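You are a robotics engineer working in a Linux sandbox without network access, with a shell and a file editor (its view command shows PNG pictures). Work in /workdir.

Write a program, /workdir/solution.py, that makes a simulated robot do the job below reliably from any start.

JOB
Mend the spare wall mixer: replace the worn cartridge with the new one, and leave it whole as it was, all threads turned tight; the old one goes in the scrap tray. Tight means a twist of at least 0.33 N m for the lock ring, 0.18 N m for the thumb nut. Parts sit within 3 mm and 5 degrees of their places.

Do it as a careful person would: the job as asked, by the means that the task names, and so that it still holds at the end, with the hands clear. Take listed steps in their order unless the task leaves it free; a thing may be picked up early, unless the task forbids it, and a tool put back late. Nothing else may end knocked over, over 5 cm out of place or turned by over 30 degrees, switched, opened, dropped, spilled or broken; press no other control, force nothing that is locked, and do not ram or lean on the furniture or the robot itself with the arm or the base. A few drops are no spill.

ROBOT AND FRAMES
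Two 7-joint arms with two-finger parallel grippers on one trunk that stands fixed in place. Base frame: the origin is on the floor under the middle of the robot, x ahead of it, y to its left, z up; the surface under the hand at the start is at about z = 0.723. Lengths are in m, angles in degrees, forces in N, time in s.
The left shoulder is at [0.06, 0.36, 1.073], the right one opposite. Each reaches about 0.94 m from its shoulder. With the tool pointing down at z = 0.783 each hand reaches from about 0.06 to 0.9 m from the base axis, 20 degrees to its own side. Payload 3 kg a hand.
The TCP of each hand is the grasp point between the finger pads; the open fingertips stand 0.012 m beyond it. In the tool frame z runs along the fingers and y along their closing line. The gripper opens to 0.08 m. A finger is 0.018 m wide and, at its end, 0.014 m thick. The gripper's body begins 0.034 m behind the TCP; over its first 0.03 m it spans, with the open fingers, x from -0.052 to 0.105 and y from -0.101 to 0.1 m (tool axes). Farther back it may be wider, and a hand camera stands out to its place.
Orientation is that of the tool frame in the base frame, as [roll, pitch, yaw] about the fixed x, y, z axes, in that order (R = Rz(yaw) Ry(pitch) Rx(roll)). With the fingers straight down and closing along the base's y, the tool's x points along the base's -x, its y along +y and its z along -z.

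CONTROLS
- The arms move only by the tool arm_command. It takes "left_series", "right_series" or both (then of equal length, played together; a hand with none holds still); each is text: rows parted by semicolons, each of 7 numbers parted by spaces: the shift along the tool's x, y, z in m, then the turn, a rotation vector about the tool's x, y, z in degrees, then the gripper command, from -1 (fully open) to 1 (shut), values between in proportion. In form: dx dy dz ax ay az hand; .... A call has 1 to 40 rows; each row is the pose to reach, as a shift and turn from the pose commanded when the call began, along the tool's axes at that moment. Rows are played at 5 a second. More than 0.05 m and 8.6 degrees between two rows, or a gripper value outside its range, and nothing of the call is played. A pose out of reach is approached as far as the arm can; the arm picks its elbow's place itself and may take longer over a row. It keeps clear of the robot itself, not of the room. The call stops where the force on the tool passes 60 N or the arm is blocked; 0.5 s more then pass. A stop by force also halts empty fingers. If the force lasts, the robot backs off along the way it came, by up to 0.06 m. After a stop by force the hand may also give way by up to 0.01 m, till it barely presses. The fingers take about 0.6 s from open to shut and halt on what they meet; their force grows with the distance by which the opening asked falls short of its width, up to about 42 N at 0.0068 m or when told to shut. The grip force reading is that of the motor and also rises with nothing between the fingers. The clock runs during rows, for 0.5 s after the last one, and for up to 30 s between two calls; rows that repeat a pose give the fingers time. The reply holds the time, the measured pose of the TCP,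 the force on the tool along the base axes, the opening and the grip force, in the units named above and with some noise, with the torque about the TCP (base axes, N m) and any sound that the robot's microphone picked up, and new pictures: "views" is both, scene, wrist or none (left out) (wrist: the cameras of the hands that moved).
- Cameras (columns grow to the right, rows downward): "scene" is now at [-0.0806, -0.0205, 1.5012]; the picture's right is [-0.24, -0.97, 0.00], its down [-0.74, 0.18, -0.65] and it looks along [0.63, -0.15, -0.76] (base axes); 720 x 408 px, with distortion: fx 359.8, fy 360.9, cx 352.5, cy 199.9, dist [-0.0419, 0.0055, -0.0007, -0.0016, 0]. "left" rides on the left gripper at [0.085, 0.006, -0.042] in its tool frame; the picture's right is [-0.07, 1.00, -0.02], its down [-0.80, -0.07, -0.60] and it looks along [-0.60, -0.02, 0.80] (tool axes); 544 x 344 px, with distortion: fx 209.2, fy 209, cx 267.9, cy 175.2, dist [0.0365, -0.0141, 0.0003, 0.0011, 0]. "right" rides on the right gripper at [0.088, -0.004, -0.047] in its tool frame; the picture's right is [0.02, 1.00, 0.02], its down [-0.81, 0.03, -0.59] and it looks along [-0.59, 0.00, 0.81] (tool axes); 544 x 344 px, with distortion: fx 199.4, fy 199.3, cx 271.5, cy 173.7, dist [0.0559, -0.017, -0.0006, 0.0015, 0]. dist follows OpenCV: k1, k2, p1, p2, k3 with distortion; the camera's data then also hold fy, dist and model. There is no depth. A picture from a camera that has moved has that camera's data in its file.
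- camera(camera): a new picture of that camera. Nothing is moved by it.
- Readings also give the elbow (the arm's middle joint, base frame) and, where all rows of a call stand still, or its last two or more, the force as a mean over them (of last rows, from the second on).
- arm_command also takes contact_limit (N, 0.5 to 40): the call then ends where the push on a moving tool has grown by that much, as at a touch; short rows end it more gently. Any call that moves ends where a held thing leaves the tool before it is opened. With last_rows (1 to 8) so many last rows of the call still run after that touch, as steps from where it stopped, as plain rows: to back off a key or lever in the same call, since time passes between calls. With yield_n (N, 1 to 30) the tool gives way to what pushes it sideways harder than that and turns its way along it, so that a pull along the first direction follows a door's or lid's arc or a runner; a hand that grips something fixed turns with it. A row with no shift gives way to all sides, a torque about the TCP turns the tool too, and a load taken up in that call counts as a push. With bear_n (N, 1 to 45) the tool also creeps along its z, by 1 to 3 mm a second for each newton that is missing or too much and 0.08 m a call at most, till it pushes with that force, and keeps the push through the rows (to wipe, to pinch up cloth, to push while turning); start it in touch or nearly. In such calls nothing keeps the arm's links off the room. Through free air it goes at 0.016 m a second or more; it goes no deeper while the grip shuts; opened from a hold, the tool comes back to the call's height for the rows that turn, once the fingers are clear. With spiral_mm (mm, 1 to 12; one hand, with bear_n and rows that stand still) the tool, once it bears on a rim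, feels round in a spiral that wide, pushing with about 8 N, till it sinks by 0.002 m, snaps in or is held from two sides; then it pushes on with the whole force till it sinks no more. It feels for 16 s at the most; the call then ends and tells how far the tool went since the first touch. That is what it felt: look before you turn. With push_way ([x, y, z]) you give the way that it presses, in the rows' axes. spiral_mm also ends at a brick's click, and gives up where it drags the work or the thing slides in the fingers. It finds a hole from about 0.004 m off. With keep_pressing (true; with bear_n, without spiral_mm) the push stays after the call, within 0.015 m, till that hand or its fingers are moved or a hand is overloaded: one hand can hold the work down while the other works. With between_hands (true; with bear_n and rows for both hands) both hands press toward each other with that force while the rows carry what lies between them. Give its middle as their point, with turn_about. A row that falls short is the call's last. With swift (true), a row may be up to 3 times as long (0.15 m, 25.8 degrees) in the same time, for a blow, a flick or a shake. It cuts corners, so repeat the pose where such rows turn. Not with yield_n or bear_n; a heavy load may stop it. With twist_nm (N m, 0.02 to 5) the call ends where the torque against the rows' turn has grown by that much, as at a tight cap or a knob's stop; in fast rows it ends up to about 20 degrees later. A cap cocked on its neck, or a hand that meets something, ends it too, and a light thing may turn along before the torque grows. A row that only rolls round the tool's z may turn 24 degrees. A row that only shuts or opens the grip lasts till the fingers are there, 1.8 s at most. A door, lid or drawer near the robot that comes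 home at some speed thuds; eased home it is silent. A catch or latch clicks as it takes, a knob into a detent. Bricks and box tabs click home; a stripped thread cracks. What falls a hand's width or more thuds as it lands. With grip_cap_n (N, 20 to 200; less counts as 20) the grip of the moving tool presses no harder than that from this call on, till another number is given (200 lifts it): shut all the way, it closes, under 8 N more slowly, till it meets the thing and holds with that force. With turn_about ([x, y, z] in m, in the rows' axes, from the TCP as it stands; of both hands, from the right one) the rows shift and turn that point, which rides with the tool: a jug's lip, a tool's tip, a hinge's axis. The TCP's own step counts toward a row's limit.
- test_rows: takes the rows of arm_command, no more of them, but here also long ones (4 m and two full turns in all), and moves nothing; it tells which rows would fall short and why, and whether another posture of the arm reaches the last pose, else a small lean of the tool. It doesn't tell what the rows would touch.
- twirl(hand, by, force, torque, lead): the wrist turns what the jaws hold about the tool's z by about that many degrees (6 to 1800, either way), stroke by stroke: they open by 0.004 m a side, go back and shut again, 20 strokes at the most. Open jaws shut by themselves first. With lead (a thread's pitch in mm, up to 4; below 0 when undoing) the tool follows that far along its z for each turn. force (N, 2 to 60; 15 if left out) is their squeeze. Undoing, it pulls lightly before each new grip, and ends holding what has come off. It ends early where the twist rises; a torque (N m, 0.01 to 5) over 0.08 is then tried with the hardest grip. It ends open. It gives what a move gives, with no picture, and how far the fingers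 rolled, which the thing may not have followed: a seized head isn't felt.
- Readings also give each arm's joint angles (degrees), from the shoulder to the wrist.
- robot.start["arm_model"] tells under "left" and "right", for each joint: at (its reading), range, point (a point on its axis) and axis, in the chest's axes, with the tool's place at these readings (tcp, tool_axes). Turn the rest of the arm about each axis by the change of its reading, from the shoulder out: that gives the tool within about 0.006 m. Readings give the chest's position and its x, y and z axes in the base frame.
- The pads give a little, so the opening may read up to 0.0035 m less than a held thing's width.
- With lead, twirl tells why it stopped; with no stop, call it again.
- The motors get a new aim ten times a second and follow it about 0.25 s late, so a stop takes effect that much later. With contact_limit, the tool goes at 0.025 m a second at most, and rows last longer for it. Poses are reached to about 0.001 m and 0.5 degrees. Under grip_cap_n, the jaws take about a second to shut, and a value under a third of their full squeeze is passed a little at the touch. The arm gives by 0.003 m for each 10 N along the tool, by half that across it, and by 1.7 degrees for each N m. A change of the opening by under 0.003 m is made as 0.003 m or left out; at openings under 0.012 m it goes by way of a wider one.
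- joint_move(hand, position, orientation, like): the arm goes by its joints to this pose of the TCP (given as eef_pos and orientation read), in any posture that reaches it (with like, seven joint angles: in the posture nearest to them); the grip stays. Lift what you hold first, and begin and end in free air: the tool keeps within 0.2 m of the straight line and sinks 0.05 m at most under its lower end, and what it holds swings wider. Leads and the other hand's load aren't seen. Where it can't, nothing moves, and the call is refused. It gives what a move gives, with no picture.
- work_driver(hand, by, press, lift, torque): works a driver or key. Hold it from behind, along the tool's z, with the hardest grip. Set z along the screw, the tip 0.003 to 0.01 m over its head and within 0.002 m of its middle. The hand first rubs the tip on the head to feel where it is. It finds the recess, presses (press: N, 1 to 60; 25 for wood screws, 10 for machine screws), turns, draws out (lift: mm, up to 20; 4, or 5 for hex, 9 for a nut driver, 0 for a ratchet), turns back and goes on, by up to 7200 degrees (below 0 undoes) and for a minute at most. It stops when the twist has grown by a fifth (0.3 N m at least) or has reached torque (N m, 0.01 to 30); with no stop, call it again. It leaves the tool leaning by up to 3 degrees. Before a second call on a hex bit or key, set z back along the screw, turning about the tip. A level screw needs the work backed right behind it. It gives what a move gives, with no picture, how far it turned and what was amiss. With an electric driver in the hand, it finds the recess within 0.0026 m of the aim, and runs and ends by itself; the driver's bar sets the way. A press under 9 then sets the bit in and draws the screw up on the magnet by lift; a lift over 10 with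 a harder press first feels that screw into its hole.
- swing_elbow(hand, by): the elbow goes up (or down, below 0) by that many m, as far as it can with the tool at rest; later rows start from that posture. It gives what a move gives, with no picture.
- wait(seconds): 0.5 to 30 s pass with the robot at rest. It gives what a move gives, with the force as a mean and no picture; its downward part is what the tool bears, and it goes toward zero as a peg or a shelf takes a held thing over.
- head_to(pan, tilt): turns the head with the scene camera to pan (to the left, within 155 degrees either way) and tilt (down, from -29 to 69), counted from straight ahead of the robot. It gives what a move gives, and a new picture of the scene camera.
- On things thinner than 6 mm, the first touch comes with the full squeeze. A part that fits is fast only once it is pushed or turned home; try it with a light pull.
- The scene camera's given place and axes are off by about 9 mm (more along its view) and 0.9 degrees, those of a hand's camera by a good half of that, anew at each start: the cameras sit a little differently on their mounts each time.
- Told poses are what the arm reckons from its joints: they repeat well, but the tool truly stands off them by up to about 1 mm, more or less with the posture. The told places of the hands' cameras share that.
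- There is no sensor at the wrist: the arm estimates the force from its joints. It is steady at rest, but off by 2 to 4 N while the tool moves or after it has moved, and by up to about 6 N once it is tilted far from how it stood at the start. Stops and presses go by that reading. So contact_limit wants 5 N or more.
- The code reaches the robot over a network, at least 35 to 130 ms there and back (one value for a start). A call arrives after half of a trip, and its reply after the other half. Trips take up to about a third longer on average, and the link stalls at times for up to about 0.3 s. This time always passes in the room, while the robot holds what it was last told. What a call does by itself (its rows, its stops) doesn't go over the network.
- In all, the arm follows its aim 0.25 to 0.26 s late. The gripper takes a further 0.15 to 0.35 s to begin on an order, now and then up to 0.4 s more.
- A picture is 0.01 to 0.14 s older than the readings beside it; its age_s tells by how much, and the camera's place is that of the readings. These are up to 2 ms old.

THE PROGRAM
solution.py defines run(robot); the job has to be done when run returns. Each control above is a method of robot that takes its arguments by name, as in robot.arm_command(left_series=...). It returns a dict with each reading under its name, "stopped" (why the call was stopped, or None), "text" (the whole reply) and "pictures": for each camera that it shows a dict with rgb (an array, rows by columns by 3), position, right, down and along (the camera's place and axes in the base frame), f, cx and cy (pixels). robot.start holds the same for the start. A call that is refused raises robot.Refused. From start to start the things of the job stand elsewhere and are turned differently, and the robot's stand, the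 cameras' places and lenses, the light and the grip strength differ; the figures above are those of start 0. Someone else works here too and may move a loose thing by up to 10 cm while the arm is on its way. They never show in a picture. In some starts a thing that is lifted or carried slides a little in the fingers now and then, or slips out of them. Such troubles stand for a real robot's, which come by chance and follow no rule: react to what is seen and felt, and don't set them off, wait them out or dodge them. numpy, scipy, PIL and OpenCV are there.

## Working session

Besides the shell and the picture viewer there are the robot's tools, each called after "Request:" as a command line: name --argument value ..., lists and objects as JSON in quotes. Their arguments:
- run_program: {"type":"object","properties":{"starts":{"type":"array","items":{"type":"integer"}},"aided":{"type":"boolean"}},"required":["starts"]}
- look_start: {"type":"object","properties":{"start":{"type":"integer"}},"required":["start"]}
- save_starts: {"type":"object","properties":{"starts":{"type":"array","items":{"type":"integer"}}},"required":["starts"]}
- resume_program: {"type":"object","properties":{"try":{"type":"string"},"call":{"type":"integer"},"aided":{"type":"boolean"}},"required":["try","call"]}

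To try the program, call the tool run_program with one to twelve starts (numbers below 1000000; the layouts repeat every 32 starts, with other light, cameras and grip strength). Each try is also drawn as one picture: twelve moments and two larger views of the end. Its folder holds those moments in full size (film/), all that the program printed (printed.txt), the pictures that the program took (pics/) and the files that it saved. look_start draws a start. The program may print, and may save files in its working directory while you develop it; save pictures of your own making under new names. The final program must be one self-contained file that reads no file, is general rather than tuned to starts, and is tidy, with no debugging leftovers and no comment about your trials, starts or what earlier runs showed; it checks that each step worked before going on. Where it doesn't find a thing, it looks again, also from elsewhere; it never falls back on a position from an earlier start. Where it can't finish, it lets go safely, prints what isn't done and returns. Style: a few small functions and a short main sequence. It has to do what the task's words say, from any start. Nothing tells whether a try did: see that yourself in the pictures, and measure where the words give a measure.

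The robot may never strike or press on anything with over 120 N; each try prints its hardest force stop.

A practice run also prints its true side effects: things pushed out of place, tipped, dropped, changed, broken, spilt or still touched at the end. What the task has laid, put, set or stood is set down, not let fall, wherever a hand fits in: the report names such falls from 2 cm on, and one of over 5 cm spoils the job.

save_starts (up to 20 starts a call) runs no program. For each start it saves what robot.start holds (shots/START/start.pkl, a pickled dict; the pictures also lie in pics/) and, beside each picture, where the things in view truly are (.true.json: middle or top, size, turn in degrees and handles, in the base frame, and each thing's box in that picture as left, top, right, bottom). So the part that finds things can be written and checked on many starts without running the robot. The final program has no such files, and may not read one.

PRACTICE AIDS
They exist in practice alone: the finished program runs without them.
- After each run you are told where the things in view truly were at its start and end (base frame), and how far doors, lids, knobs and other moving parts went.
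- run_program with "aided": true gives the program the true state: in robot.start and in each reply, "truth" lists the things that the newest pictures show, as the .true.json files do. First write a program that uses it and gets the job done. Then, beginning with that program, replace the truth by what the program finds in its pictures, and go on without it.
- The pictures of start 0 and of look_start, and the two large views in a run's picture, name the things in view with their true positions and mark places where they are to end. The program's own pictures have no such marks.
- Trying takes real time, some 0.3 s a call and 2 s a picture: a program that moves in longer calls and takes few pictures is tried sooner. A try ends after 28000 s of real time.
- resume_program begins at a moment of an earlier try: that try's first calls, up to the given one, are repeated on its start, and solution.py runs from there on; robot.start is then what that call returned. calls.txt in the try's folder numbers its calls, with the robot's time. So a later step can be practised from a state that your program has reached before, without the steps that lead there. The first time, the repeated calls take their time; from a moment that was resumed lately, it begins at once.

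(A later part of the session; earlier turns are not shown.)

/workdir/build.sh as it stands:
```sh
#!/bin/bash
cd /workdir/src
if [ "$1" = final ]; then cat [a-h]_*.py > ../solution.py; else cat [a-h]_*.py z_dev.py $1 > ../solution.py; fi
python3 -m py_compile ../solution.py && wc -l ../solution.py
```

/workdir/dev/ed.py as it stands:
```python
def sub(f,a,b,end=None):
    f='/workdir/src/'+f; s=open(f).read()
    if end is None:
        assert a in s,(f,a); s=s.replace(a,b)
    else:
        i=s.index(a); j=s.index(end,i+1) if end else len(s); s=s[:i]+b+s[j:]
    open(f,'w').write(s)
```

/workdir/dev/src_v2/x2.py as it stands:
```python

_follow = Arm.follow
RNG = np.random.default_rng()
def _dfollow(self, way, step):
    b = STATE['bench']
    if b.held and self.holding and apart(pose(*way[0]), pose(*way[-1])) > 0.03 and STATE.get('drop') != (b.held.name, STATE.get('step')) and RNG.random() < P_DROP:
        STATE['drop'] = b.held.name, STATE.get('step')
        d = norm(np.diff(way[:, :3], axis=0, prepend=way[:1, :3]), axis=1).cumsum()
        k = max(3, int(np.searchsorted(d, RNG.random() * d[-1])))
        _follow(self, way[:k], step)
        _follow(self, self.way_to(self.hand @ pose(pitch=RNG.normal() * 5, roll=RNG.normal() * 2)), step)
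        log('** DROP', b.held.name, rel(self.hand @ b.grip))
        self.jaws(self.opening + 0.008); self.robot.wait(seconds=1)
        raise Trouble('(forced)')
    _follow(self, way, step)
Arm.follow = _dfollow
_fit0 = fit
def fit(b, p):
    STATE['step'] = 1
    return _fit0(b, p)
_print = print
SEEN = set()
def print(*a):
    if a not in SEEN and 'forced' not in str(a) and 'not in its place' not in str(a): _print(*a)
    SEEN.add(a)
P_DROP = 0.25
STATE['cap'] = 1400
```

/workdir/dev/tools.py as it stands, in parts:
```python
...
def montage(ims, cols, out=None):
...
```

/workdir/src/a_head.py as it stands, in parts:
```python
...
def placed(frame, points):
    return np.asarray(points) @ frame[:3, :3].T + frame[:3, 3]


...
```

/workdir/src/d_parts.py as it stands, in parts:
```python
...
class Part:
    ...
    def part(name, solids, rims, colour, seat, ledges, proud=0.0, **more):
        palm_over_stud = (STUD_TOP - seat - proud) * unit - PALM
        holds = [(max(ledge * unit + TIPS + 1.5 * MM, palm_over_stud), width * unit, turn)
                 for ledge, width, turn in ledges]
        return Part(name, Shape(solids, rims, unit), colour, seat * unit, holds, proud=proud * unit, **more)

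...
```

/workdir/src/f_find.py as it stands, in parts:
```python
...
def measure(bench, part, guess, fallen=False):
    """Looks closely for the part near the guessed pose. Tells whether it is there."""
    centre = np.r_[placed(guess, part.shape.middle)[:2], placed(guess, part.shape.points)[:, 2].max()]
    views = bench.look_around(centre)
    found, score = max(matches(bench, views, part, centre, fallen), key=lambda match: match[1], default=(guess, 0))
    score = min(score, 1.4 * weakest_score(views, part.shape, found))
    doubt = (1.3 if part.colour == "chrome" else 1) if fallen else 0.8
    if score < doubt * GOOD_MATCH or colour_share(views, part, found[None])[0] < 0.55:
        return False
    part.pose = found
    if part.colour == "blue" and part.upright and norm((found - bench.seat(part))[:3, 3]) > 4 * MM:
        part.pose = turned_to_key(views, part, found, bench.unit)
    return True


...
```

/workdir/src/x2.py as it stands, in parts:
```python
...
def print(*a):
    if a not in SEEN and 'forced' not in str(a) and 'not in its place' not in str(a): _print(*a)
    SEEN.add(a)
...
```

```bash
cd /workdir && cp solution.py dev/final_v1.py && ./build.sh && cat src/z_dev.py
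```

```text
1450 ../solution.py


# ======== DEV ONLY ========
import pickle, time, traceback, warnings
warnings.simplefilter('ignore')
np.set_printoptions(precision=1, suppress=True, linewidth=220)
LOG, IMS, TRUE, STATE = [], [], {}, {'n': 0, 't': 0, 'bench': None, 'depth': 0}
NAMES = {'lever': 'mixer lever'}
def log(*a):
    LOG.append('%4d %6.1f ' % (STATE['n'], STATE['t']) + ' ' * STATE['depth'] + ' '.join(str(x) for x in a))
def rel(T):
    b = STATE['bench']; v = numbers(inv(b.mixer) @ T); v[:3] *= 1000
    return v
class Spy:
    def __init__(s, robot):
        s.robot, s.start, s.calls = robot, robot.start, []
        s.note(robot.start)
    def note(s, r):
        for t in r.get('truth') or []:
            o, b = TRUE.get(t['name']), STATE['bench']
            held = bool(b and b.held and b.held.name in t['name'])
            if o and 'centre' in t and not held and not o['held'] and norm(np.subtract(o['centre'], t['centre'])) > 0.014:
                log('** MOVED', t['name'], 'since', o['n'], o['centre'], o['yaw'], '->', t['centre'], t['yaw'], t['tilt'], 'hand', b.arm.hand[:3, 3] * 1000)
            inhand = None
            if held and 'centre' in t and b.arm.name + '_eef_pos' in r:
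                H = pose(*r[b.arm.name + '_eef_pos'], *r[b.arm.name + '_orientation'][::-1]) @ TOOL
                inhand = np.r_[placed(inv(H), t['centre']) * 1000, wrapped(t['yaw'] - bearing(H[:, 0])), t['tilt']]
                if o and o.get('inhand') is not None and b.arm.gap == 0:
                    d = inhand - o['inhand']; d[3] = wrapped(d[3])
                    if norm(d[:3]) > 1.8 or abs(d[3:]).max() > 2.5: log('** SLID', t['name'], d, 'open %.1f' % (1000 * r[b.arm.name + '_opening']))
            TRUE[t['name']] = dict(t, n=STATE['n'], held=held, inhand=inhand)
    def __getattr__(s, name):
        def f(**kw):
            if STATE['n'] > STATE.get('cap', 1500) and name != 'head_to': raise RuntimeError('too many calls')
            r = getattr(s.robot, name)(**kw)
            STATE['n'] += 1; STATE['t'] = r.get('time', STATE['t']); s.note(r)
            b = STATE['bench']
            s.calls.append((STATE['n'], name, kw, {k: v for k, v in r.items() if k != 'pictures'}, b and dict(mixer=b.mixer, unit=b.unit, mount=b.arm.mount, hand=b.arm.hand, opening=b.arm.opening, held=b.held and b.held.name, grip=b.grip, tray=b.tray, poses={p.name: p.pose for p in b.parts})))
            for p in (r.get('pictures') or {}).values(): p['n'] = STATE['n']
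            opts = {k: v for k, v in kw.items() if 'series' not in k and k != 'camera'}
            if name not in ('camera', 'head_to', 'test_rows') and (r.get('stopped') or opts):
                h = kw.get('hand') or ('left' if 'left_series' in kw else 'right')
                z = (r[h + '_eef_pos'][2] - b.mixer[2, 3]) * 1000 if b.mixer is not None else 0
                log('.', name, opts, 'z %.1f open %.1f' % (z, 1000 * r[h + '_opening']), 'F', r[h + '_wrist_force'], r.get('fingers rolled', ''), (r.get('stopped') or '').replace('the force on the tool changed by as much as was asked; the commanded pose now lies on the row\'s line, as far along as the tool got', 'TOUCH')[:260])
            if 'heard' in r['text']: log('** ', [l for l in r['text'].split('\n') if 'heard' in l])
            return r
        return f
def draw(v, sh, T, size=260, text=''):
    eye = placed(inv(T), v.eye); m = sh.outline(eye) & ~sh.hides(sh.points, eye)
    uv = v.pixels(placed(T, sh.points[m])); d = v.pixels(placed(T, sh.points[m] + sh.spans[m] * .15)) - uv
    h, w = v.rgb.shape[:2]; q = np.clip(uv, 0, [w, h]); c = (q.max(0) + q.min(0)) / 2
    z = min(6, size / ((q.max(0) - q.min(0)).max() + 24))
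    A = np.array([[-z, 0, size / 2 + z * c[0]], [0, -z, size / 2 + z * c[1]]])
    rgb = v.rgb.copy(); rgb[~v.free] *= [1, .8, .8]
    im = cv2.warpAffine(rgb, A, (size, size), flags=cv2.INTER_CUBIC).clip(0, 255); im = (255 * (im / 255) ** .65).astype(np.uint8)
    for a, b in zip((uv - d) @ A[:, :2].T + A[:, 2], (uv + d) @ A[:, :2].T + A[:, 2]):
        if abs(a).max() < 5000: cv2.line(im, tuple((a * 16).astype(int).tolist()), tuple((b * 16).astype(int).tolist()), (0, 255, 0), 1, cv2.LINE_AA, 4)
    cv2.putText(im, text, (3, 13), 0, .45, (255, 255, 0), 1)
    return im
def true_of(part):
    t = TRUE.get(NAMES.get(part.name, part.name)); b = STATE['bench']
    if not t: return ''
    c = placed(inv(b.mixer), [*t['centre'][:2], t['foot_top_z'][0]]) * 1000
    return 'TRUE@%d %s yaw %.0f tilt %s' % (t['n'], c, wrapped(t['yaw'] + 90 - bearing(b.mixer[:, 0])), t['tilt'])
def wrap(name, after=None, before=None):
    f = globals()[name]
    def g(*a, **k):
        if before: log(name, before(*a, **k)); STATE['depth'] += 1
        t = time.process_time()
        try: r = f(*a, **k)
        except Trouble as e:
            log('!!', name, e); raise
        finally:
            if before: STATE['depth'] -= 1
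        if after: log(name, '->', after(r, *a, **k), '(%.0fs)' % (time.process_time() - t) if time.process_time() - t > 3 else '')
        return r
    globals()[name] = g
def _fit(r, views, shape, guess, spread, *a, **k):
    part = [p for p in STATE['bench'].parts if p.shape is shape][0]
    try: IMS.append(draw(views[-1], shape, r[0], text='%d %s %.2f' % (views[-1].picture.get('n', 0), part.name, r[1])))
    except Exception: pass
    return '%s x%d %.2f at %s tilt %.0f %s' % (part.name, len(views), r[1], rel(r[0]), tilt_of(r[0]), true_of(part))
wrap('fit_outline', _fit)
wrap('fit_mixer', lambda r, b, v, u: '%s %s s %.3f mount %s' % (r, np.round(numbers(b.mixer)[:4] * [1000, 1000, 1000, 1], 2).tolist(), b.unit * 1000, None if b.arm.mount is None else b.arm.mount * 1000))
wrap('spot_tray', lambda r, b, v: '%s true %s' % (None if r is None else numbers(r)[:4] * [1000, 1000, 1000, 1], [TRUE.get('scrap tray', {}).get(k) for k in ('centre', 'yaw')]))
wrap('choose_grip', lambda r, *a, **k: r and '%s %s w %.1f' % (r[0].name, rel(r[1]), r[2] * 1000))
wrap("measure", lambda r, b, p, *a: r and 'MEASURED %s %s tilt %.0f %s' % (p.name, rel(p.pose), tilt_of(p.pose), true_of(p)))
wrap('grasp', lambda r, b, *a: 'opening %.1f' % (b.arm.opening * 1000))
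for _n in ('take_off', 'scrap', 'fit', 'park', 'insert', 'locate', 'tip_over', 'search', 'clear_around', 'rake_out'): wrap(_n, before=lambda b, p, *a, **k: p.name)
wrap('set_down', before=lambda b, g: rel(g))
_push = Arm.push
def _lpush(self, force):
    n = len(self.robot.calls); _push(self, force)
    log('push', ' | '.join('%.1f %.0f,%.0f,%.0f' % (1000 * (c[3][self.name + '_eef_pos'][2] - STATE['bench'].mixer[2, 3]), *c[3][self.name + '_wrist_force']) for c in self.robot.calls[n:]))
Arm.push = _lpush
_init = Bench.__init__
def _binit(self, robot):
    _init(self, robot); STATE['bench'] = self
Bench.__init__ = _binit
_run = run
def run(robot):
    spy = Spy(robot); spy.Refused = robot.Refused; t = time.process_time()
    try: _run(spy)
    except Exception: log(traceback.format_exc()); print(traceback.format_exc()[-100:])
    try:
        spy.head_to(pan=5, tilt=52)
        for p in STATE['bench'].parts: log('END', p.name, 'seat %.1f' % (p.seat * 1000), true_of(p))
    except Exception: log(traceback.format_exc())
    print('calls', STATE['n'], 'time', STATE['t'], 'cpu %.0f' % (time.process_time() - t))
    open('log.txt', 'w').write('\n'.join(LOG) + '\n')
    pickle.dump(spy.calls, open('calls.pkl', 'wb'))
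    for k in range(0, len(IMS), 35):
        ims = IMS[k:k + 35]; ims += [np.zeros_like(ims[0])] * (-len(ims) % 7)
        cv2.imwrite('fits%d.jpg' % (k // 35), np.vstack([np.hstack(ims[j:j + 7]) for j in range(0, len(ims), 7)])[..., ::-1])
```

Request:
run_program --starts '[311]' --aided true

```text
start 311: the program ran to its end; ended at 1502 s after 616 calls; force stops 0; side effects: none; picture: runs/045_start311/film.png
truly, at the start (base frame, m): new cartridge middle [0.791, -0.183, 0.756], turned -166.0 degrees; cover sleeve middle [0.734, 0.081, 0.806], turned -95.0 degrees; mixer lever middle [0.7, 0.084, 0.832], turned -95.0 degrees; thumb nut middle [0.734, 0.081, 0.853], turned 16.0 degrees; scrap top [0.621, -0.107, 0.723], turned 98.0 degrees; scrap tray middle [0.621, -0.107, 0.732], turned 98.0 degrees
truly, at the end (base frame, m): cover sleeve middle [0.734, 0.081, 0.806], turned -95.0 degrees; mixer lever middle [0.701, 0.083, 0.833], turned -94.0 degrees; thumb nut middle [0.734, 0.081, 0.852], turned 43.0 degrees; worn cartridge middle [0.617, -0.109, 0.76], turned -98.0 degrees; scrap top [0.621, -0.107, 0.723], turned 98.0 degrees
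The mixer is mended, and the worn cartridge is in the scrap tray.
calls 616 time 1502.1 cpu 70
```

```bash
cd /workdir && python3 - <<'E'
def rd(f):
    L=[l.split() for l in open(f)]
    t=[0]+[float(l[1]) for l in L]
    return [(int(l[0]),round(t[i+1]-t[i],1),l[3][:3]) for i,l in enumerate(L)]
a=rd('runs/044_start311/calls.txt'); b=rd('runs/045_start311/calls.txt')
for i in range(0,130,10):
    print('A',' '.join('%d:%s:%s'%x for x in a[i:i+10])); print('B',' '.join('%d:%s:%s'%x for x in b[i:i+10]))
E
W=170 dev/lg 045_start311 0 90
```

```text
A 1:3.2:arm 2:2.2:arm 3:0.1:cam 4:1.1:arm 5:0.1:cam 6:1.5:arm 7:0.0:cam 8:1.9:arm 9:0.1:cam 10:1.8:arm
B 1:3.2:arm 2:2.2:arm 3:0.1:cam 4:1.1:arm 5:0.1:cam 6:1.4:arm 7:0.1:cam 8:1.8:arm 9:0.1:cam 10:1.8:arm
A 11:0.1:cam 12:2.5:arm 13:0.1:cam 14:2.4:arm 15:0.1:cam 16:2.7:arm 17:0.1:cam 18:3.6:arm 19:0.1:cam 20:1.7:arm
B 11:0.1:cam 12:2.6:arm 13:0.1:cam 14:3.1:arm 15:0.1:cam 16:3.4:arm 17:0.1:cam 18:3.5:arm 19:0.1:cam 20:1.6:arm
A 21:0.1:cam 22:2.9:arm 23:0.1:cam 24:2.8:arm 25:0.1:cam 26:1.6:arm 27:0.1:cam 28:4.3:arm 29:0.0:cam 30:1.2:arm
B 21:0.1:cam 22:3.6:arm 23:0.1:cam 24:2.9:arm 25:0.1:cam 26:1.6:arm 27:0.1:cam 28:4.5:arm 29:0.0:cam 30:1.1:arm
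A 31:0.1:cam 32:4.6:arm 33:0.8:arm 34:3.1:arm 35:1.6:joi 36:3.2:arm 37:0.1:cam 38:1.2:arm 39:0.1:cam 40:1.4:arm
B 31:0.1:cam 32:5.2:arm 33:0.8:arm 34:3.1:arm 35:0.9:joi 36:3.0:arm 37:0.1:cam 38:1.3:arm 39:0.1:cam 40:1.4:arm
A 41:0.1:cam 42:1.8:arm 43:0.1:cam 44:1.8:arm 45:0.1:cam 46:2.2:arm 47:0.1:cam 48:2.8:arm 49:0.1:cam 50:4.2:arm
B 41:0.1:cam 42:2.6:arm 43:0.1:cam 44:1.8:arm 45:0.1:cam 46:2.2:arm 47:0.1:cam 48:2.7:arm 49:0.1:cam 50:4.4:arm
A 51:0.1:cam 52:1.6:arm 53:0.1:cam 54:2.8:arm 55:0.1:cam 56:2.8:arm 57:0.1:cam 58:1.7:arm 59:0.1:cam 60:2.8:arm
B 51:0.1:cam 52:2.3:arm 53:0.1:cam 54:3.6:arm 55:0.1:cam 56:2.9:arm 57:0.1:cam 58:1.8:arm 59:0.1:cam 60:2.7:arm
A 61:4.6:arm 62:0.8:arm 63:1.0:arm 64:0.8:arm 65:1.6:arm 66:1.6:arm 67:1.4:arm 68:4.5:arm 69:0.8:arm 70:2.5:arm
B 61:3.0:arm 62:0.8:arm 63:0.1:cam 64:5.0:arm 65:1.0:arm 66:0.1:cam 67:3.0:arm 68:0.1:cam 69:11.2:arm 70:1.5:arm
A 71:2.0:joi 72:2.8:arm 73:0.1:cam 74:4.7:arm 75:1.5:arm 76:2.4:arm 77:1.1:joi 78:3.0:arm 79:0.1:cam 80:5.0:arm
B 71:2.4:arm 72:2.0:joi 73:2.8:arm 74:0.1:cam 75:5.2:arm 76:1.0:arm 77:0.0:cam 78:3.3:arm 79:0.0:cam 80:1.9:arm
A 81:1.0:arm 82:0.1:cam 83:3.0:arm 84:0.1:cam 85:10.3:arm 86:0.8:arm 87:3.1:arm 88:1.0:joi 89:2.8:arm 90:0.1:cam
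B 81:0.8:arm 82:1.2:arm 83:2.4:arm 84:0.8:arm 85:0.8:arm 86:0.7:arm 87:1.7:arm 88:1.6:arm 89:0.8:arm 90:28.2:twi
A 91:5.1:arm 92:2.0:arm 93:0.1:cam 94:3.2:arm 95:0.1:cam 96:1.9:arm 97:0.8:arm 98:1.2:arm 99:2.4:arm 100:0.7:arm
B 91:0.8:arm 92:0.8:arm 93:1.2:arm 94:1.6:arm 95:0.8:arm 96:50.3:twi 97:0.8:arm 98:1.2:arm 99:1.5:arm 100:0.8:arm
A 101:1.7:arm 102:1.7:arm 103:0.8:arm 104:28.3:twi 105:0.8:arm 106:1.1:arm 107:1.8:arm 108:0.8:arm 109:51.8:twi 110:0.8:arm
B 101:29.3:twi 102:0.8:arm 103:0.7:arm 104:0.8:arm 105:1.2:arm 106:1.4:arm 107:1.0:arm 108:5.2:arm 109:4.2:arm 110:2.6:arm
A 111:1.2:arm 112:1.6:arm 113:0.8:arm 114:29.2:twi 115:0.8:arm 116:1.1:arm 117:1.4:arm 118:1.0:arm 119:5.1:arm 120:4.2:arm
B 111:1.2:arm 112:1.0:arm 113:1.6:arm 114:1.6:arm 115:1.2:arm 116:1.4:arm 117:3.0:arm 118:0.1:cam 119:5.0:arm 120:1.2:arm
A 121:2.8:arm 122:1.0:arm 123:1.0:arm 124:1.6:arm 125:1.6:arm 126:1.2:arm 127:1.8:arm 128:3.0:arm 129:0.1:cam 130:5.0:arm
B 121:0.1:cam 122:3.0:arm 123:0.1:cam 124:2.3:arm 125:3.6:arm 126:0.1:cam 127:5.0:arm 128:1.2:arm 129:0.1:cam 130:3.2:arm
 27 35.0 fit_mixer -> True [734.5, 80.78, 718.95, -5.39] s 1.011 mount [2.6 1.1 -0.8 -6.1 0.3 -12.3] 
 29 39.6 spot_tray -> [620.8 -107. 719. 7.6] true [[0.621, -0.107, 0.732], 98.0] 
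 29 39.6 search new cartridge
 35 50.8 . joint_move {'position': [0.45, -0.2507, 1.0798], 'orientation': [180, 0, 180], 'like': [15, -15, 5, 135, 0, 60, 20]} z 361.1 open 80.1 F [-3.2, -2.1, -1.8] 
 59 81.9 fit_mixer -> True [733.22, 81.31, 719.06, -5.17] s 1.007 mount [-5.6 1.8 4. 8.1 -8.1 2.6] 
 61 87.7 . {12} z 113.5 open 80.1 F [-2.2, -2.2, -0.2] 
 68 97.7 FIT new cartridge x3 0.60 at [80.1 -258.1 0.7 -72. 0. 0. ] tilt 0 TRUE@68 [81. -257.3 0. ] yaw -71 tilt 0 
 68 97.7 FIT new cartridge x3 0.60 at [80.1 -258.1 0.6 -72.9 0.1 -0. ] tilt 0 TRUE@68 [81. -257.3 0. ] yaw -71 tilt 0 
 68 97.7 FIT new cartridge x3 0.56 at [80. -258. 0.5 19.4 0. 0. ] tilt 0 TRUE@68 [81. -257.3 0. ] yaw -71 tilt 0 
 68 97.7 FIT new cartridge x3 0.57 at [79.8 -258. 0.5 21.6 0.3 0. ] tilt 0 TRUE@68 [81. -257.3 0. ] yaw -71 tilt 0 
 68 97.7 FIT new cartridge x3 0.59 at [80.1 -258. 0.5 -160.6 0. 0. ] tilt 0 TRUE@68 [81. -257.3 0. ] yaw -71 tilt 0 
 68 97.7 FIT new cartridge x3 0.59 at [80.1 -258. 0.5 -160.6 0. 0. ] tilt 0 TRUE@68 [81. -257.3 0. ] yaw -71 tilt 0 
 68 97.7 FIT new cartridge x3 0.59 at [80.1 -258. 0.6 108.8 0. 0. ] tilt 0 TRUE@68 [81. -257.3 0. ] yaw -71 tilt 0 
 68 97.7 FIT new cartridge x3 0.59 at [80.2 -257.9 0.5 109.4 -0.1 -0.1] tilt 0 TRUE@68 [81. -257.3 0. ] yaw -71 tilt 0 
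 68 97.7 FIT new cartridge x3 0.10 at [78.1 -271.7 10. 84.1 90. 0. ] tilt 90 TRUE@68 [81. -257.3 0. ] yaw -71 tilt 0 
 68 97.7 FIT new cartridge x3 0.15 at [83.8 -265.9 -5. 89.8 63.5 0. ] tilt 64 TRUE@68 [81. -257.3 0. ] yaw -71 tilt 0 
 68 97.7 FIT new cartridge x3 0.60 at [80.1 -258.1 0.7 -72. 0. 0. ] tilt 0 TRUE@68 [81. -257.3 0. ] yaw -71 tilt 0 
 68 97.7 measure -> MEASURED new cartridge [80.1 -258.1 0.7 -72. 0. 0. ] tilt 0 TRUE@68 [81. -257.3 0. ] yaw -71 tilt 0 (8s)
 68 97.7 take_off thumb nut
 72 114.9 . joint_move {'position': [0.4503, 0.2505, 1.0798], 'orientation': [180, 0, 180], 'like': [15, -15, 5, 135, 0, 60, 20]} z 360.8 open 80.1 F [0.9, -0.3, 1.1] 
 79 127.3 FIT thumb nut x3 0.66 at [-0. 0. 125.4 0. 0.7 0.1] tilt 1 TRUE@79 [-0.5 0.2 126. ] yaw 111 tilt 0 
 79 127.3 measure -> MEASURED thumb nut [-0. 0. 125.4 0. 0.7 0.1] tilt 1 TRUE@79 [-0.5 0.2 126. ] yaw 111 tilt 0 
 79 127.3 park thumb nut
 79 127.3 choose_grip -> left [-0. 0. 141.9 0. 0. 0. ] w 23.3 
 83 133.6 . {10} z 141.0 open 43.0 F [1.0, 0.7, 2.2] 
 87 137.6 grasp -> opening 23.0 
 88 139.2 . {10} z 142.5 open 23.0 F [-0.5, -0.1, 1.7] TOUCH
 90 168.2 . twirl {'force': 40, 'by': -360, 'torque': 0.9} z 143.3 open 36.0 F [-1.4, 0.2, 1.1] -360.0 
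```

```bash
cd /workdir && cat > solution.py <<'E'
def run(robot):
    print(robot.start["text"][:1500])
    robot.camera(camera="right")
    robot.head_to(pan=-15, tilt=45)
    print(robot.wait(seconds=1)["right_wrist_force"])
E
```

```text
(no output)
```

Request:
resume_program --try "044_start311" --call 61

```text
start 311: the program ran to its end; ended at 88 s after 3 calls; force stops 0; side effects: mx cartridge is still touched; picture: runs/046_start311/film.png
truly, at the start (base frame, m): new cartridge middle [0.791, -0.183, 0.756], turned -166.0 degrees; cover sleeve middle [0.734, 0.081, 0.806], turned -95.0 degrees; mixer lever middle [0.7, 0.084, 0.832], turned -95.0 degrees; thumb nut middle [0.734, 0.081, 0.853], turned 16.0 degrees; scrap top [0.621, -0.107, 0.723], turned 98.0 degrees; scrap tray middle [0.621, -0.107, 0.732], turned 98.0 degrees
truly, at the end (base frame, m): new cartridge middle [0.79, -0.183, 0.756], turned -166.0 degrees; cover sleeve middle [0.734, 0.081, 0.806], turned -95.0 degrees; mixer lever middle [0.7, 0.084, 0.832], turned -95.0 degrees; thumb nut middle [0.734, 0.081, 0.853], turned 16.0 degrees; scrap top [0.621, -0.107, 0.723], turned 98.0 degrees; scrap tray middle [0.621, -0.107, 0.732], turned 98.0 degrees; leaflet middle [1.035, -0.074, 0.844], turned -97.0 degrees
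time: 84.9
left_eef_pos: [0.3583, 0.5185, 1.0792]
left_orientation: [-179.7, -0.2, -179.9]
left_wrist_force: [1.2, 0.3, 1.3]
left_ft_torque: [0.09, 0.16, 0.08]
left_opening: 0.0801
left_grasp_force: 0.0
left_joint angles: [-40.9, -39.3, 11.6, 153.0, 8.2, 66.3, -35.1]
left_elbow: [-0.0332, 0.257, 1.3689]
right_eef_pos: [0.7471, -0.1888, 0.8034]
right_orientation: [179.5, -0.2, 107.6]
right_wrist_force: [-2.0, -2.7, -2.0]
right_ft_torque: [0.17, -0.15, 0.08]
right_opening: 0.0801
right_grasp_force: 0.0
right_joint angles: [24.0, 48.7, -12.2, 87.2, 13.3, 45.1, 78.9]
right_elbow: [0.3319, -0.2582, 1.2209]
right joints allow a turn about the tool's z of: [50.0, -320.0]
chest position: [-0.0001, 0.0001, 1.0731]
chest axes: [[1.0, 0.0, 0.0001], [0.0, 1.0, 0.0], [-0.0001, 0.0, 1.0]]
head pan, tilt: [-5.5, 44.9]
stopped in row 20 (right hand): the force on the tool changed by as much as was asked; the commanded pose now lies on the row's line, as far along as the tool got
[-1.6, -2.4, -2.1]
```

```bash
cd /workdir && cp dev/final_v1.py solution.py; ls runs | tail -2; ls runs/$(ls runs | tail -1)/pics
```

```text
045_start311
046_start311
076_right.json
076_right.png
077_scene.json
077_scene.png
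```

```bash
cd /workdir/dev && python3 - <<'E'
from tools import *
a=cv2.imread('../runs/046_start311/pics/076_right.png')[::-1,::-1,::-1]
b=cv2.imread('../runs/046_start311/pics/077_scene.png')[...,::-1]
import os
fs=sorted(glob.glob('../runs/044_start311/pics/*.png'),key=lambda f:int(f.split('/')[-1].split('_')[0]))
print([f.split('/')[-1] for f in fs[:22]])
c=cv2.imread([f for f in fs if 'left' in f and int(f.split('/')[-1].split('_')[0])<45][-1])[::-1,::-1,::-1]
montage([a,b,c],2,'m1.png')
E
```

```text
['000_scene.png', '000_left.png', '000_right.png', '004_left.png', '006_left.png', '008_left.png', '010_left.png', '013_left.png', '015_left.png', '018_left.png', '020_left.png', '023_left.png', '025_left.png', '027_left.png', '030_left.png', '032_left.png', '035_left.png', '037_left.png', '045_right.png', '047_right.png', '050_right.png', '052_right.png']
```

View /workdir/dev/m1.png

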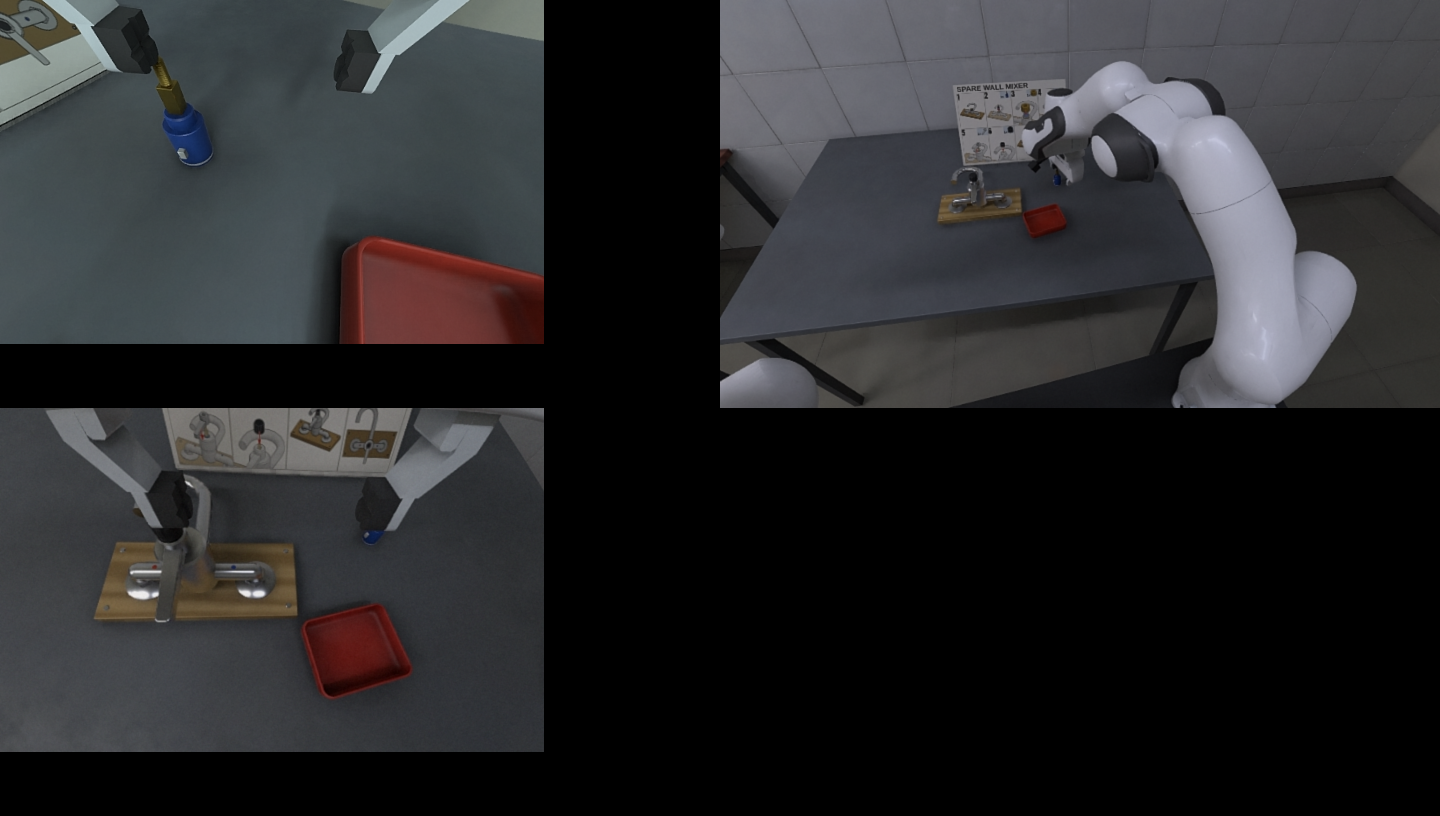

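```bash
cd /workdir/dev && cat ed.py && cat > e.py <<'E'
from ed import sub
sub('f_find.py', '''    centre = np.r_[placed(guess, part.shape.middle)[:2], placed(guess, part.shape.points)[:, 2].max()]
''', '''    heights = placed(guess, part.shape.points)[:, 2]
    top = max(heights.max(), heights.min() + 0.8 * part.shape.points[:, 2].max())  # it may be standing after all
    centre = np.r_[placed(guess, part.shape.middle)[:2], top]
''')
E
python3 e.py; cd ..; grep -n "standing after all" src/*.py; cat src/x2.py
```

```text
def sub(f,a,b,end=None):
    f='/workdir/src/'+f; s=open(f).read()
    if end is None:
        assert a in s,(f,a); s=s.replace(a,b)
    else:
        i=s.index(a); j=s.index(end,i+1) if end else len(s); s=s[:i]+b+s[j:]
    open(f,'w').write(s)
src/f_find.py:187:    top = max(heights.max(), heights.min() + 0.8 * part.shape.points[:, 2].max())  # it may be standing after all

_follow = Arm.follow
RNG = np.random.default_rng()
def _dfollow(self, way, step):
    b = STATE['bench']
    way = paced(way)
    if b.held and self.holding and apart(pose(*way[0]), pose(*way[-1])) > 0.03 and STATE.get('drop') != (b.held.name, STATE.get('step')) and RNG.random() < P_DROP:
        STATE['drop'] = b.held.name, STATE.get('step')
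        d = norm(np.diff(way[:, :3], axis=0, prepend=way[:1, :3]), axis=1).cumsum()
        k = max(3, int(np.searchsorted(d, RNG.random() * d[-1])))
        _follow(self, way[:k], step)
        _follow(self, self.way_to(self.hand @ pose(pitch=RNG.normal() * 5, roll=RNG.normal() * 2)), step)
        log('** DROP', b.held.name, rel(self.hand @ b.grip))
        self.jaws(self.opening + 0.008); self.robot.wait(seconds=1)
        raise Trouble('(forced)')
    _follow(self, way, step)
Arm.follow = _dfollow
_fit0 = fit
def fit(b, p):
    STATE['step'] = 1
    return _fit0(b, p)
_print = print
SEEN = set()
def print(*a):
    if a not in SEEN and 'forced' not in str(a) and 'not in its place' not in str(a): _print(*a)
    SEEN.add(a)
P_DROP = 0.4
STATE['cap'] = 1300
```

```bash
cd /workdir && sed -e "s/RNG.random() < P_DROP:/'cartridge' in b.held.name:/" src/x2.py > src/x4.py && ./build.sh x4.py
```

```text
1480 ../solution.py
```

Request:
run_program --starts '[311,305,145,146,147,148]' --aided true

```text
start 311: the program ran to its end; ended at 1614 s after 686 calls; force stops 0; side effects: none; picture: runs/047_start311/film.png
truly, at the start (base frame, m): new cartridge middle [0.791, -0.183, 0.756], turned -166.0 degrees; cover sleeve middle [0.734, 0.081, 0.806], turned -95.0 degrees; mixer lever middle [0.7, 0.084, 0.832], turned -95.0 degrees; thumb nut middle [0.734, 0.081, 0.853], turned 16.0 degrees; scrap top [0.621, -0.107, 0.723], turned 98.0 degrees; scrap tray middle [0.621, -0.107, 0.732], turned 98.0 degrees
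truly, at the end (base frame, m): cover sleeve middle [0.734, 0.081, 0.806], turned -95.0 degrees; mixer lever middle [0.7, 0.083, 0.833], turned -94.0 degrees; thumb nut middle [0.734, 0.081, 0.852], turned 38.0 degrees; worn cartridge middle [0.645, -0.056, 0.745], turned 149.0 degrees; scrap top [0.624, -0.106, 0.723], turned 98.0 degrees
Setback: the part slipped out of the fingers.
The mixer is mended, and the worn cartridge is in the scrap tray.
calls 686 time 1613.6 cpu 88

start 305: the program ran to its end; ended at 1684 s after 729 calls; force stops 0; side effects: none; picture: runs/047_start305/film.png
truly, at the start (base frame, m): new cartridge middle [0.534, -0.05, 0.769], turned -109.0 degrees; cover sleeve middle [0.694, 0.078, 0.821], turned -100.0 degrees; mixer lever middle [0.658, 0.084, 0.85], turned -100.0 degrees; thumb nut middle [0.694, 0.078, 0.87], turned -12.0 degrees; scrap top [0.676, -0.234, 0.734], turned 124.0 degrees; scrap tray middle [0.676, -0.234, 0.744], turned 124.0 degrees
truly, at the end (base frame, m): cover sleeve middle [0.694, 0.078, 0.821], turned -100.0 degrees; mixer lever middle [0.659, 0.083, 0.85], turned -100.0 degrees; thumb nut middle [0.694, 0.078, 0.87], turned -58.0 degrees; worn cartridge middle [0.674, -0.245, 0.749], turned -173.0 degrees; scrap top [0.677, -0.235, 0.734], turned 125.0 degrees
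The mixer is mended, and the worn cartridge is in the scrap tray.
calls 729 time 1683.9 cpu 111

start 145: the program ran to its end; ended at 2712 s after 1302 calls; force stops 0; side effects: none; picture: runs/047_start145/film.png
truly, at the start (base frame, m): new cartridge middle [0.534, -0.05, 0.769], turned -109.0 degrees; cover sleeve middle [0.694, 0.077, 0.821], turned -100.0 degrees; mixer lever middle [0.658, 0.084, 0.85], turned -100.0 degrees; thumb nut middle [0.694, 0.077, 0.87], turned -12.0 degrees; scrap top [0.676, -0.234, 0.734], turned 124.0 degrees; scrap tray middle [0.676, -0.234, 0.744], turned 124.0 degrees
truly, at the end (base frame, m): cover sleeve middle [0.554, 0.306, 0.747], turned -100.0 degrees; mixer lever middle [0.515, 0.249, 0.74], turned -108.0 degrees; lock ring middle [0.491, 0.074, 0.743], turned 159.0 degrees; worn cartridge middle [0.64, -0.22, 0.755], turned 69.0 degrees; scrap top [0.676, -0.234, 0.734], turned 125.0 degrees
Setback: the worn cartridge is nowhere to be seen.
                                  ^^^^^^^^^^^^^^^^^^^^^^^^^^^^^^^^^^^^
RuntimeError: too many calls

calls 1302 time 2712.3 cpu 509

start 146: the program ran to its end; ended at 1466 s after 630 calls; force stops 0; side effects: none; picture: runs/047_start146/film.png
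truly, at the start (base frame, m): new cartridge middle [0.661, 0.05, 0.756], turned -56.0 degrees; cover sleeve middle [0.631, 0.216, 0.812], turned -85.0 degrees; mixer lever middle [0.592, 0.213, 0.843], turned -85.0 degrees; thumb nut middle [0.631, 0.216, 0.864], turned -12.0 degrees; scrap top [0.539, -0.016, 0.719], turned -90.0 degrees; scrap tray middle [0.539, -0.016, 0.729], turned -90.0 degrees
truly, at the end (base frame, m): cover sleeve middle [0.631, 0.215, 0.812], turned -86.0 degrees; mixer lever middle [0.593, 0.211, 0.843], turned -83.0 degrees; thumb nut middle [0.631, 0.216, 0.864], turned 3.0 degrees; worn cartridge middle [0.515, 0.028, 0.742], turned 96.0 degrees; scrap top [0.533, -0.015, 0.719], turned -89.0 degrees
The mixer is mended, and the worn cartridge is in the scrap tray.
calls 630 time 1465.7 cpu 88

start 147: the program ran to its end; ended at 1455 s after 650 calls; force stops 0; side effects: none; picture: runs/047_start147/film.png
truly, at the start (base frame, m): new cartridge middle [0.62, -0.237, 0.755], turned -74.0 degrees; cover sleeve middle [0.728, -0.03, 0.805], turned -105.0 degrees; mixer lever middle [0.695, -0.021, 0.832], turned -105.0 degrees; thumb nut middle [0.728, -0.03, 0.852], turned 62.0 degrees; scrap top [0.652, -0.364, 0.722], turned -100.0 degrees; scrap tray middle [0.652, -0.364, 0.731], turned -100.0 degrees
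truly, at the end (base frame, m): new cartridge middle [0.727, -0.029, 0.816], turned -103.0 degrees; cover sleeve middle [0.729, -0.03, 0.805], turned -105.0 degrees; mixer lever middle [0.695, -0.022, 0.833], turned -104.0 degrees; thumb nut middle [0.728, -0.03, 0.851], turned 46.0 degrees; worn cartridge middle [0.647, -0.369, 0.733], turned 73.0 degrees; scrap top [0.652, -0.364, 0.722], turned -100.0 degrees
The mixer is mended, and the worn cartridge is in the scrap tray.
calls 650 time 1455.3 cpu 87

start 148: the program ran to its end; ended at 2598 s after 1303 calls; force stops 0; side effects: none; picture: runs/047_start148/film.png
truly, at the start (base frame, m): new cartridge middle [0.772, -0.027, 0.753], turned -1.0 degrees; cover sleeve middle [0.73, 0.141, 0.806], turned -98.0 degrees; mixer lever middle [0.694, 0.146, 0.834], turned -98.0 degrees; thumb nut middle [0.73, 0.141, 0.854], turned 22.0 degrees; scrap top [0.743, -0.117, 0.718], turned -47.0 degrees; scrap tray middle [0.743, -0.117, 0.728], turned -47.0 degrees
truly, at the end (base frame, m): new cartridge middle [0.728, 0.141, 0.817], turned -95.0 degrees; cover sleeve middle [0.577, 0.363, 0.731], turned -98.0 degrees; mixer lever middle [0.507, 0.251, 0.725], turned -97.0 degrees; lock ring middle [0.73, 0.141, 0.804], turned 139.0 degrees; thumb nut middle [0.72, 0.364, 0.723], turned 22.0 degrees; worn cartridge middle [0.743, -0.113, 0.73], turned 166.0 degrees; scrap top [0.745, -0.119, 0.718], turned -48.0 degrees; scrap tray middle [0.745, -0.119, 0.728], turned -48.0 degrees; leaflet middle [1.113, 0.17, 0.851], turned -98.0 degrees
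Setback: the worn cartridge is nowhere to be seen.
Setback: there is no way to take the new cartridge and put it down.
Setback: row 1 steps farther than a row can; nothing moved.
                                  ^^^^^^^^^^^^^^^^^^^^^^^^^^^^^^^^^^^^
RuntimeError: too many calls

calls 1302 time 2598.1 cpu 298
```

```bash
cd /workdir && cp dev/final_v1.py solution.py; for r in 311 146 145 148; do echo == $r; grep -n "DROP\|!!\|MEASURED worn\|END worn" runs/047_start$r/log.txt | sed 's/  */ /g' | cut -c1-190 | head -24; done
```

```text
== 311
99: 237 606.2 !! set_down the part slipped out of the fingers
100: 237 606.2 !! park the part slipped out of the fingers
101: 237 606.2 !! take_off the part slipped out of the fingers
126: 263 648.8 measure -> MEASURED worn cartridge [ 0.3 -0.2 61.9 0.2 -0.2 0.1] tilt 0 TRUE@263 [-1.4 -0.3 61.2] yaw 0 tilt 0 
134: 284 677.1 ** DROP worn cartridge [ -93.5 -186.6 45.1 -2.1 -4.1 2.4]
136: 286 680.4 !! set_down (forced)
137: 286 680.4 !! scrap (forced)
151: 323 737.9 measure -> MEASURED worn cartridge [-101.9 -167.1 16.3 38.7 72.4 0. ] tilt 72 TRUE@323 [ -76.6 -144.7 -2.8] yaw -116 tilt 71 (4s)
183: 378 835.4 ** DROP new cartridge [-141.8 -301.2 14.7 -30. -3.9 1.4]
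185: 380 838.2 !! set_down (forced)
186: 380 838.2 !! park (forced)
187: 380 838.2 !! fit (forced)
325: 676 1584.4 measure -> MEASURED worn cartridge [-101.5 -166.8 16.6 38.8 71.7 -0. ] tilt 72 TRUE@676 [ -76.6 -144.7 -2.5] yaw -116 tilt 71 (5s)
335: 686 1613.6 END worn cartridge seat 62.1 TRUE@686 [ -76.6 -144.7 -2.5] yaw -116 tilt 71
== 146
99: 221 575.3 measure -> MEASURED worn cartridge [-0. 0.2 69.1 -0.4 -0.1 0.1] tilt 0 TRUE@221 [-1.6 0.7 68.5] yaw 0 tilt 0 
107: 243 607.4 ** DROP worn cartridge [-119.2 -215.4 44. -5. 6.7 1.9]
109: 245 610.2 !! set_down (forced)
110: 245 610.2 !! scrap (forced)
122: 273 651.5 measure -> MEASURED worn cartridge [ -93.4 -182.2 18.3 174. 79.6 0. ] tilt 80 TRUE@273 [-130.6 -177.4 -2.5] yaw -179 tilt 79 (3s)
136: 290 684.9 ** DROP new cartridge [ 13.4 -171.1 33. 27. 0. -0.1]
138: 292 687.7 !! insert (forced)
139: 292 687.7 !! fit (forced)
289: 620 1437.7 measure -> MEASURED worn cartridge [ -93.3 -182.5 18.5 173.8 79.8 0. ] tilt 80 TRUE@620 [-130.6 -177.3 -2.4] yaw -179 tilt 79 (4s)
300: 630 1465.7 END worn cartridge seat 69.2 TRUE@630 [-130.6 -177.3 -2.4] yaw -179 tilt 79
== 145
105: 216 554.2 measure -> MEASURED worn cartridge [ 0.5 0.4 65.1 -0.9 0.1 -0.4] tilt 0 TRUE@216 [-0.6 0.7 64. ] yaw 0 tilt 0 
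112: 237 579.4 ** DROP worn cartridge [-46.3 -20. 92.1 -4.4 1. -2.1]
114: 239 582.4 !! set_down (forced)
115: 239 582.4 !! scrap (forced)
129: 282 652.0 measure -> MEASURED worn cartridge [-100. -116.8 12.3 -160.9 90. 0. ] tilt 90 TRUE@282 [-134.2 -130.4 -6. ] yaw -161 tilt 90 (3s)
153: 300 693.3 ** DROP new cartridge [-118.8 288.2 15.8 -1.8 2.5 0.8]
155: 302 696.4 !! set_down (forced)
156: 302 696.4 !! clear_around (forced)
157: 302 696.4 !! park (forced)
158: 302 696.4 !! scrap (forced)
166: 319 722.0 measure -> MEASURED worn cartridge [-100. -117. 12.7 -160.9 90. 0. ] tilt 90 TRUE@319 [-134.2 -130.4 -6. ] yaw -161 tilt 90 (3s)
176: 362 789.5 ** DROP worn cartridge [ 48.1 -295. 53. 152.9 85.1 -23.2]
178: 364 792.3 !! set_down (forced)
179: 364 792.3 !! scrap (forced)
254: 646 1323.5 !! search the worn cartridge is nowhere to be seen
255: 646 1323.5 !! locate the worn cartridge is nowhere to be seen
256: 646 1323.5 !! scrap the worn cartridge is nowhere to be seen
356: 951 1912.6 !! search the worn cartridge is nowhere to be seen
357: 951 1912.6 !! locate the worn cartridge is nowhere to be seen
358: 951 1912.6 !! scrap the worn cartridge is nowhere to be seen
447:1238 2464.5 !! search the worn cartridge is nowhere to be seen
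448:1238 2464.5 !! locate the worn cartridge is nowhere to be seen
449:1238 2464.5 !! scrap the worn cartridge is nowhere to be seen
609:1302 2712.3 END worn cartridge seat 65.1 TRUE@1302 [ 0.8 -302. -2. ] yaw 169 tilt 78
== 148
103: 253 601.4 measure -> MEASURED worn cartridge [-0.1 0.2 65.4 -0.9 -0.3 0.1] tilt 0 TRUE@253 [-2.7 -0.6 65.2] yaw -0 tilt 0 
111: 274 629.9 ** DROP worn cartridge [-119.4 -139.3 44.4 -4.9 2.3 1.7]
113: 276 632.6 !! set_down (forced)
114: 276 632.6 !! scrap (forced)
144: 361 784.3 measure -> MEASURED worn cartridge [-92.6 -77.3 13.4 142.5 90. 0. ] tilt 90 TRUE@361 [-121.8 -53.7 -7.8] yaw -37 tilt 90 (4s)
174: 400 843.4 measure -> MEASURED worn cartridge [-92.5 -77.7 13.4 142.3 90. 0. ] tilt 90 TRUE@400 [-121.8 -53.7 -7.8] yaw -37 tilt 90 (4s)
270: 637 1281.8 !! search the worn cartridge is nowhere to be seen
271: 637 1281.8 !! locate the worn cartridge is nowhere to be seen
272: 637 1281.8 !! scrap the worn cartridge is nowhere to be seen
330: 760 1506.7 measure -> MEASURED worn cartridge [-113.8 -43.3 13. 121.5 90. 0. ] tilt 90 TRUE@760 [-133.5 -10.9 -7.8] yaw -58 tilt 90 (3s)
363: 804 1590.2 measure -> MEASURED worn cartridge [-151.9 -23.8 12.8 130.1 90. 0. ] tilt 90 TRUE@804 [-175. 5.8 -5.8] yaw -50 tilt 90 (4s)
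381: 846 1673.6 measure -> MEASURED worn cartridge [ 37.1 -286.7 15.7 84.4 90. 0. ] tilt 90 TRUE@846 [ 42.2 -248.9 -2.8] yaw -95 tilt 90 (4s)
399: 868 1718.6 ** DROP new cartridge [ -6.9 -168.8 20.7 77.4 0.7 -3.5]
401: 870 1721.6 !! set_down (forced)
402: 870 1721.6 !! park (forced)
403: 870 1721.6 !! fit (forced)
440: 894 1756.7 !! park there is no way to take the new cartridge and put it down
441: 894 1756.7 !! tip_over there is no way to take the new cartridge and put it down
442: 894 1756.7 !! fit there is no way to take the new cartridge and put it down
476: 907 1781.1 !! park there is no way to take the new cartridge and put it down
477: 907 1781.1 !! tip_over there is no way to take the new cartridge and put it down
478: 907 1781.1 !! fit there is no way to take the new cartridge and put it down
512: 920 1804.9 !! park there is no way to take the new cartridge and put it down
513: 920 1804.9 !! tip_over there is no way to take the new cartridge and put it down
```

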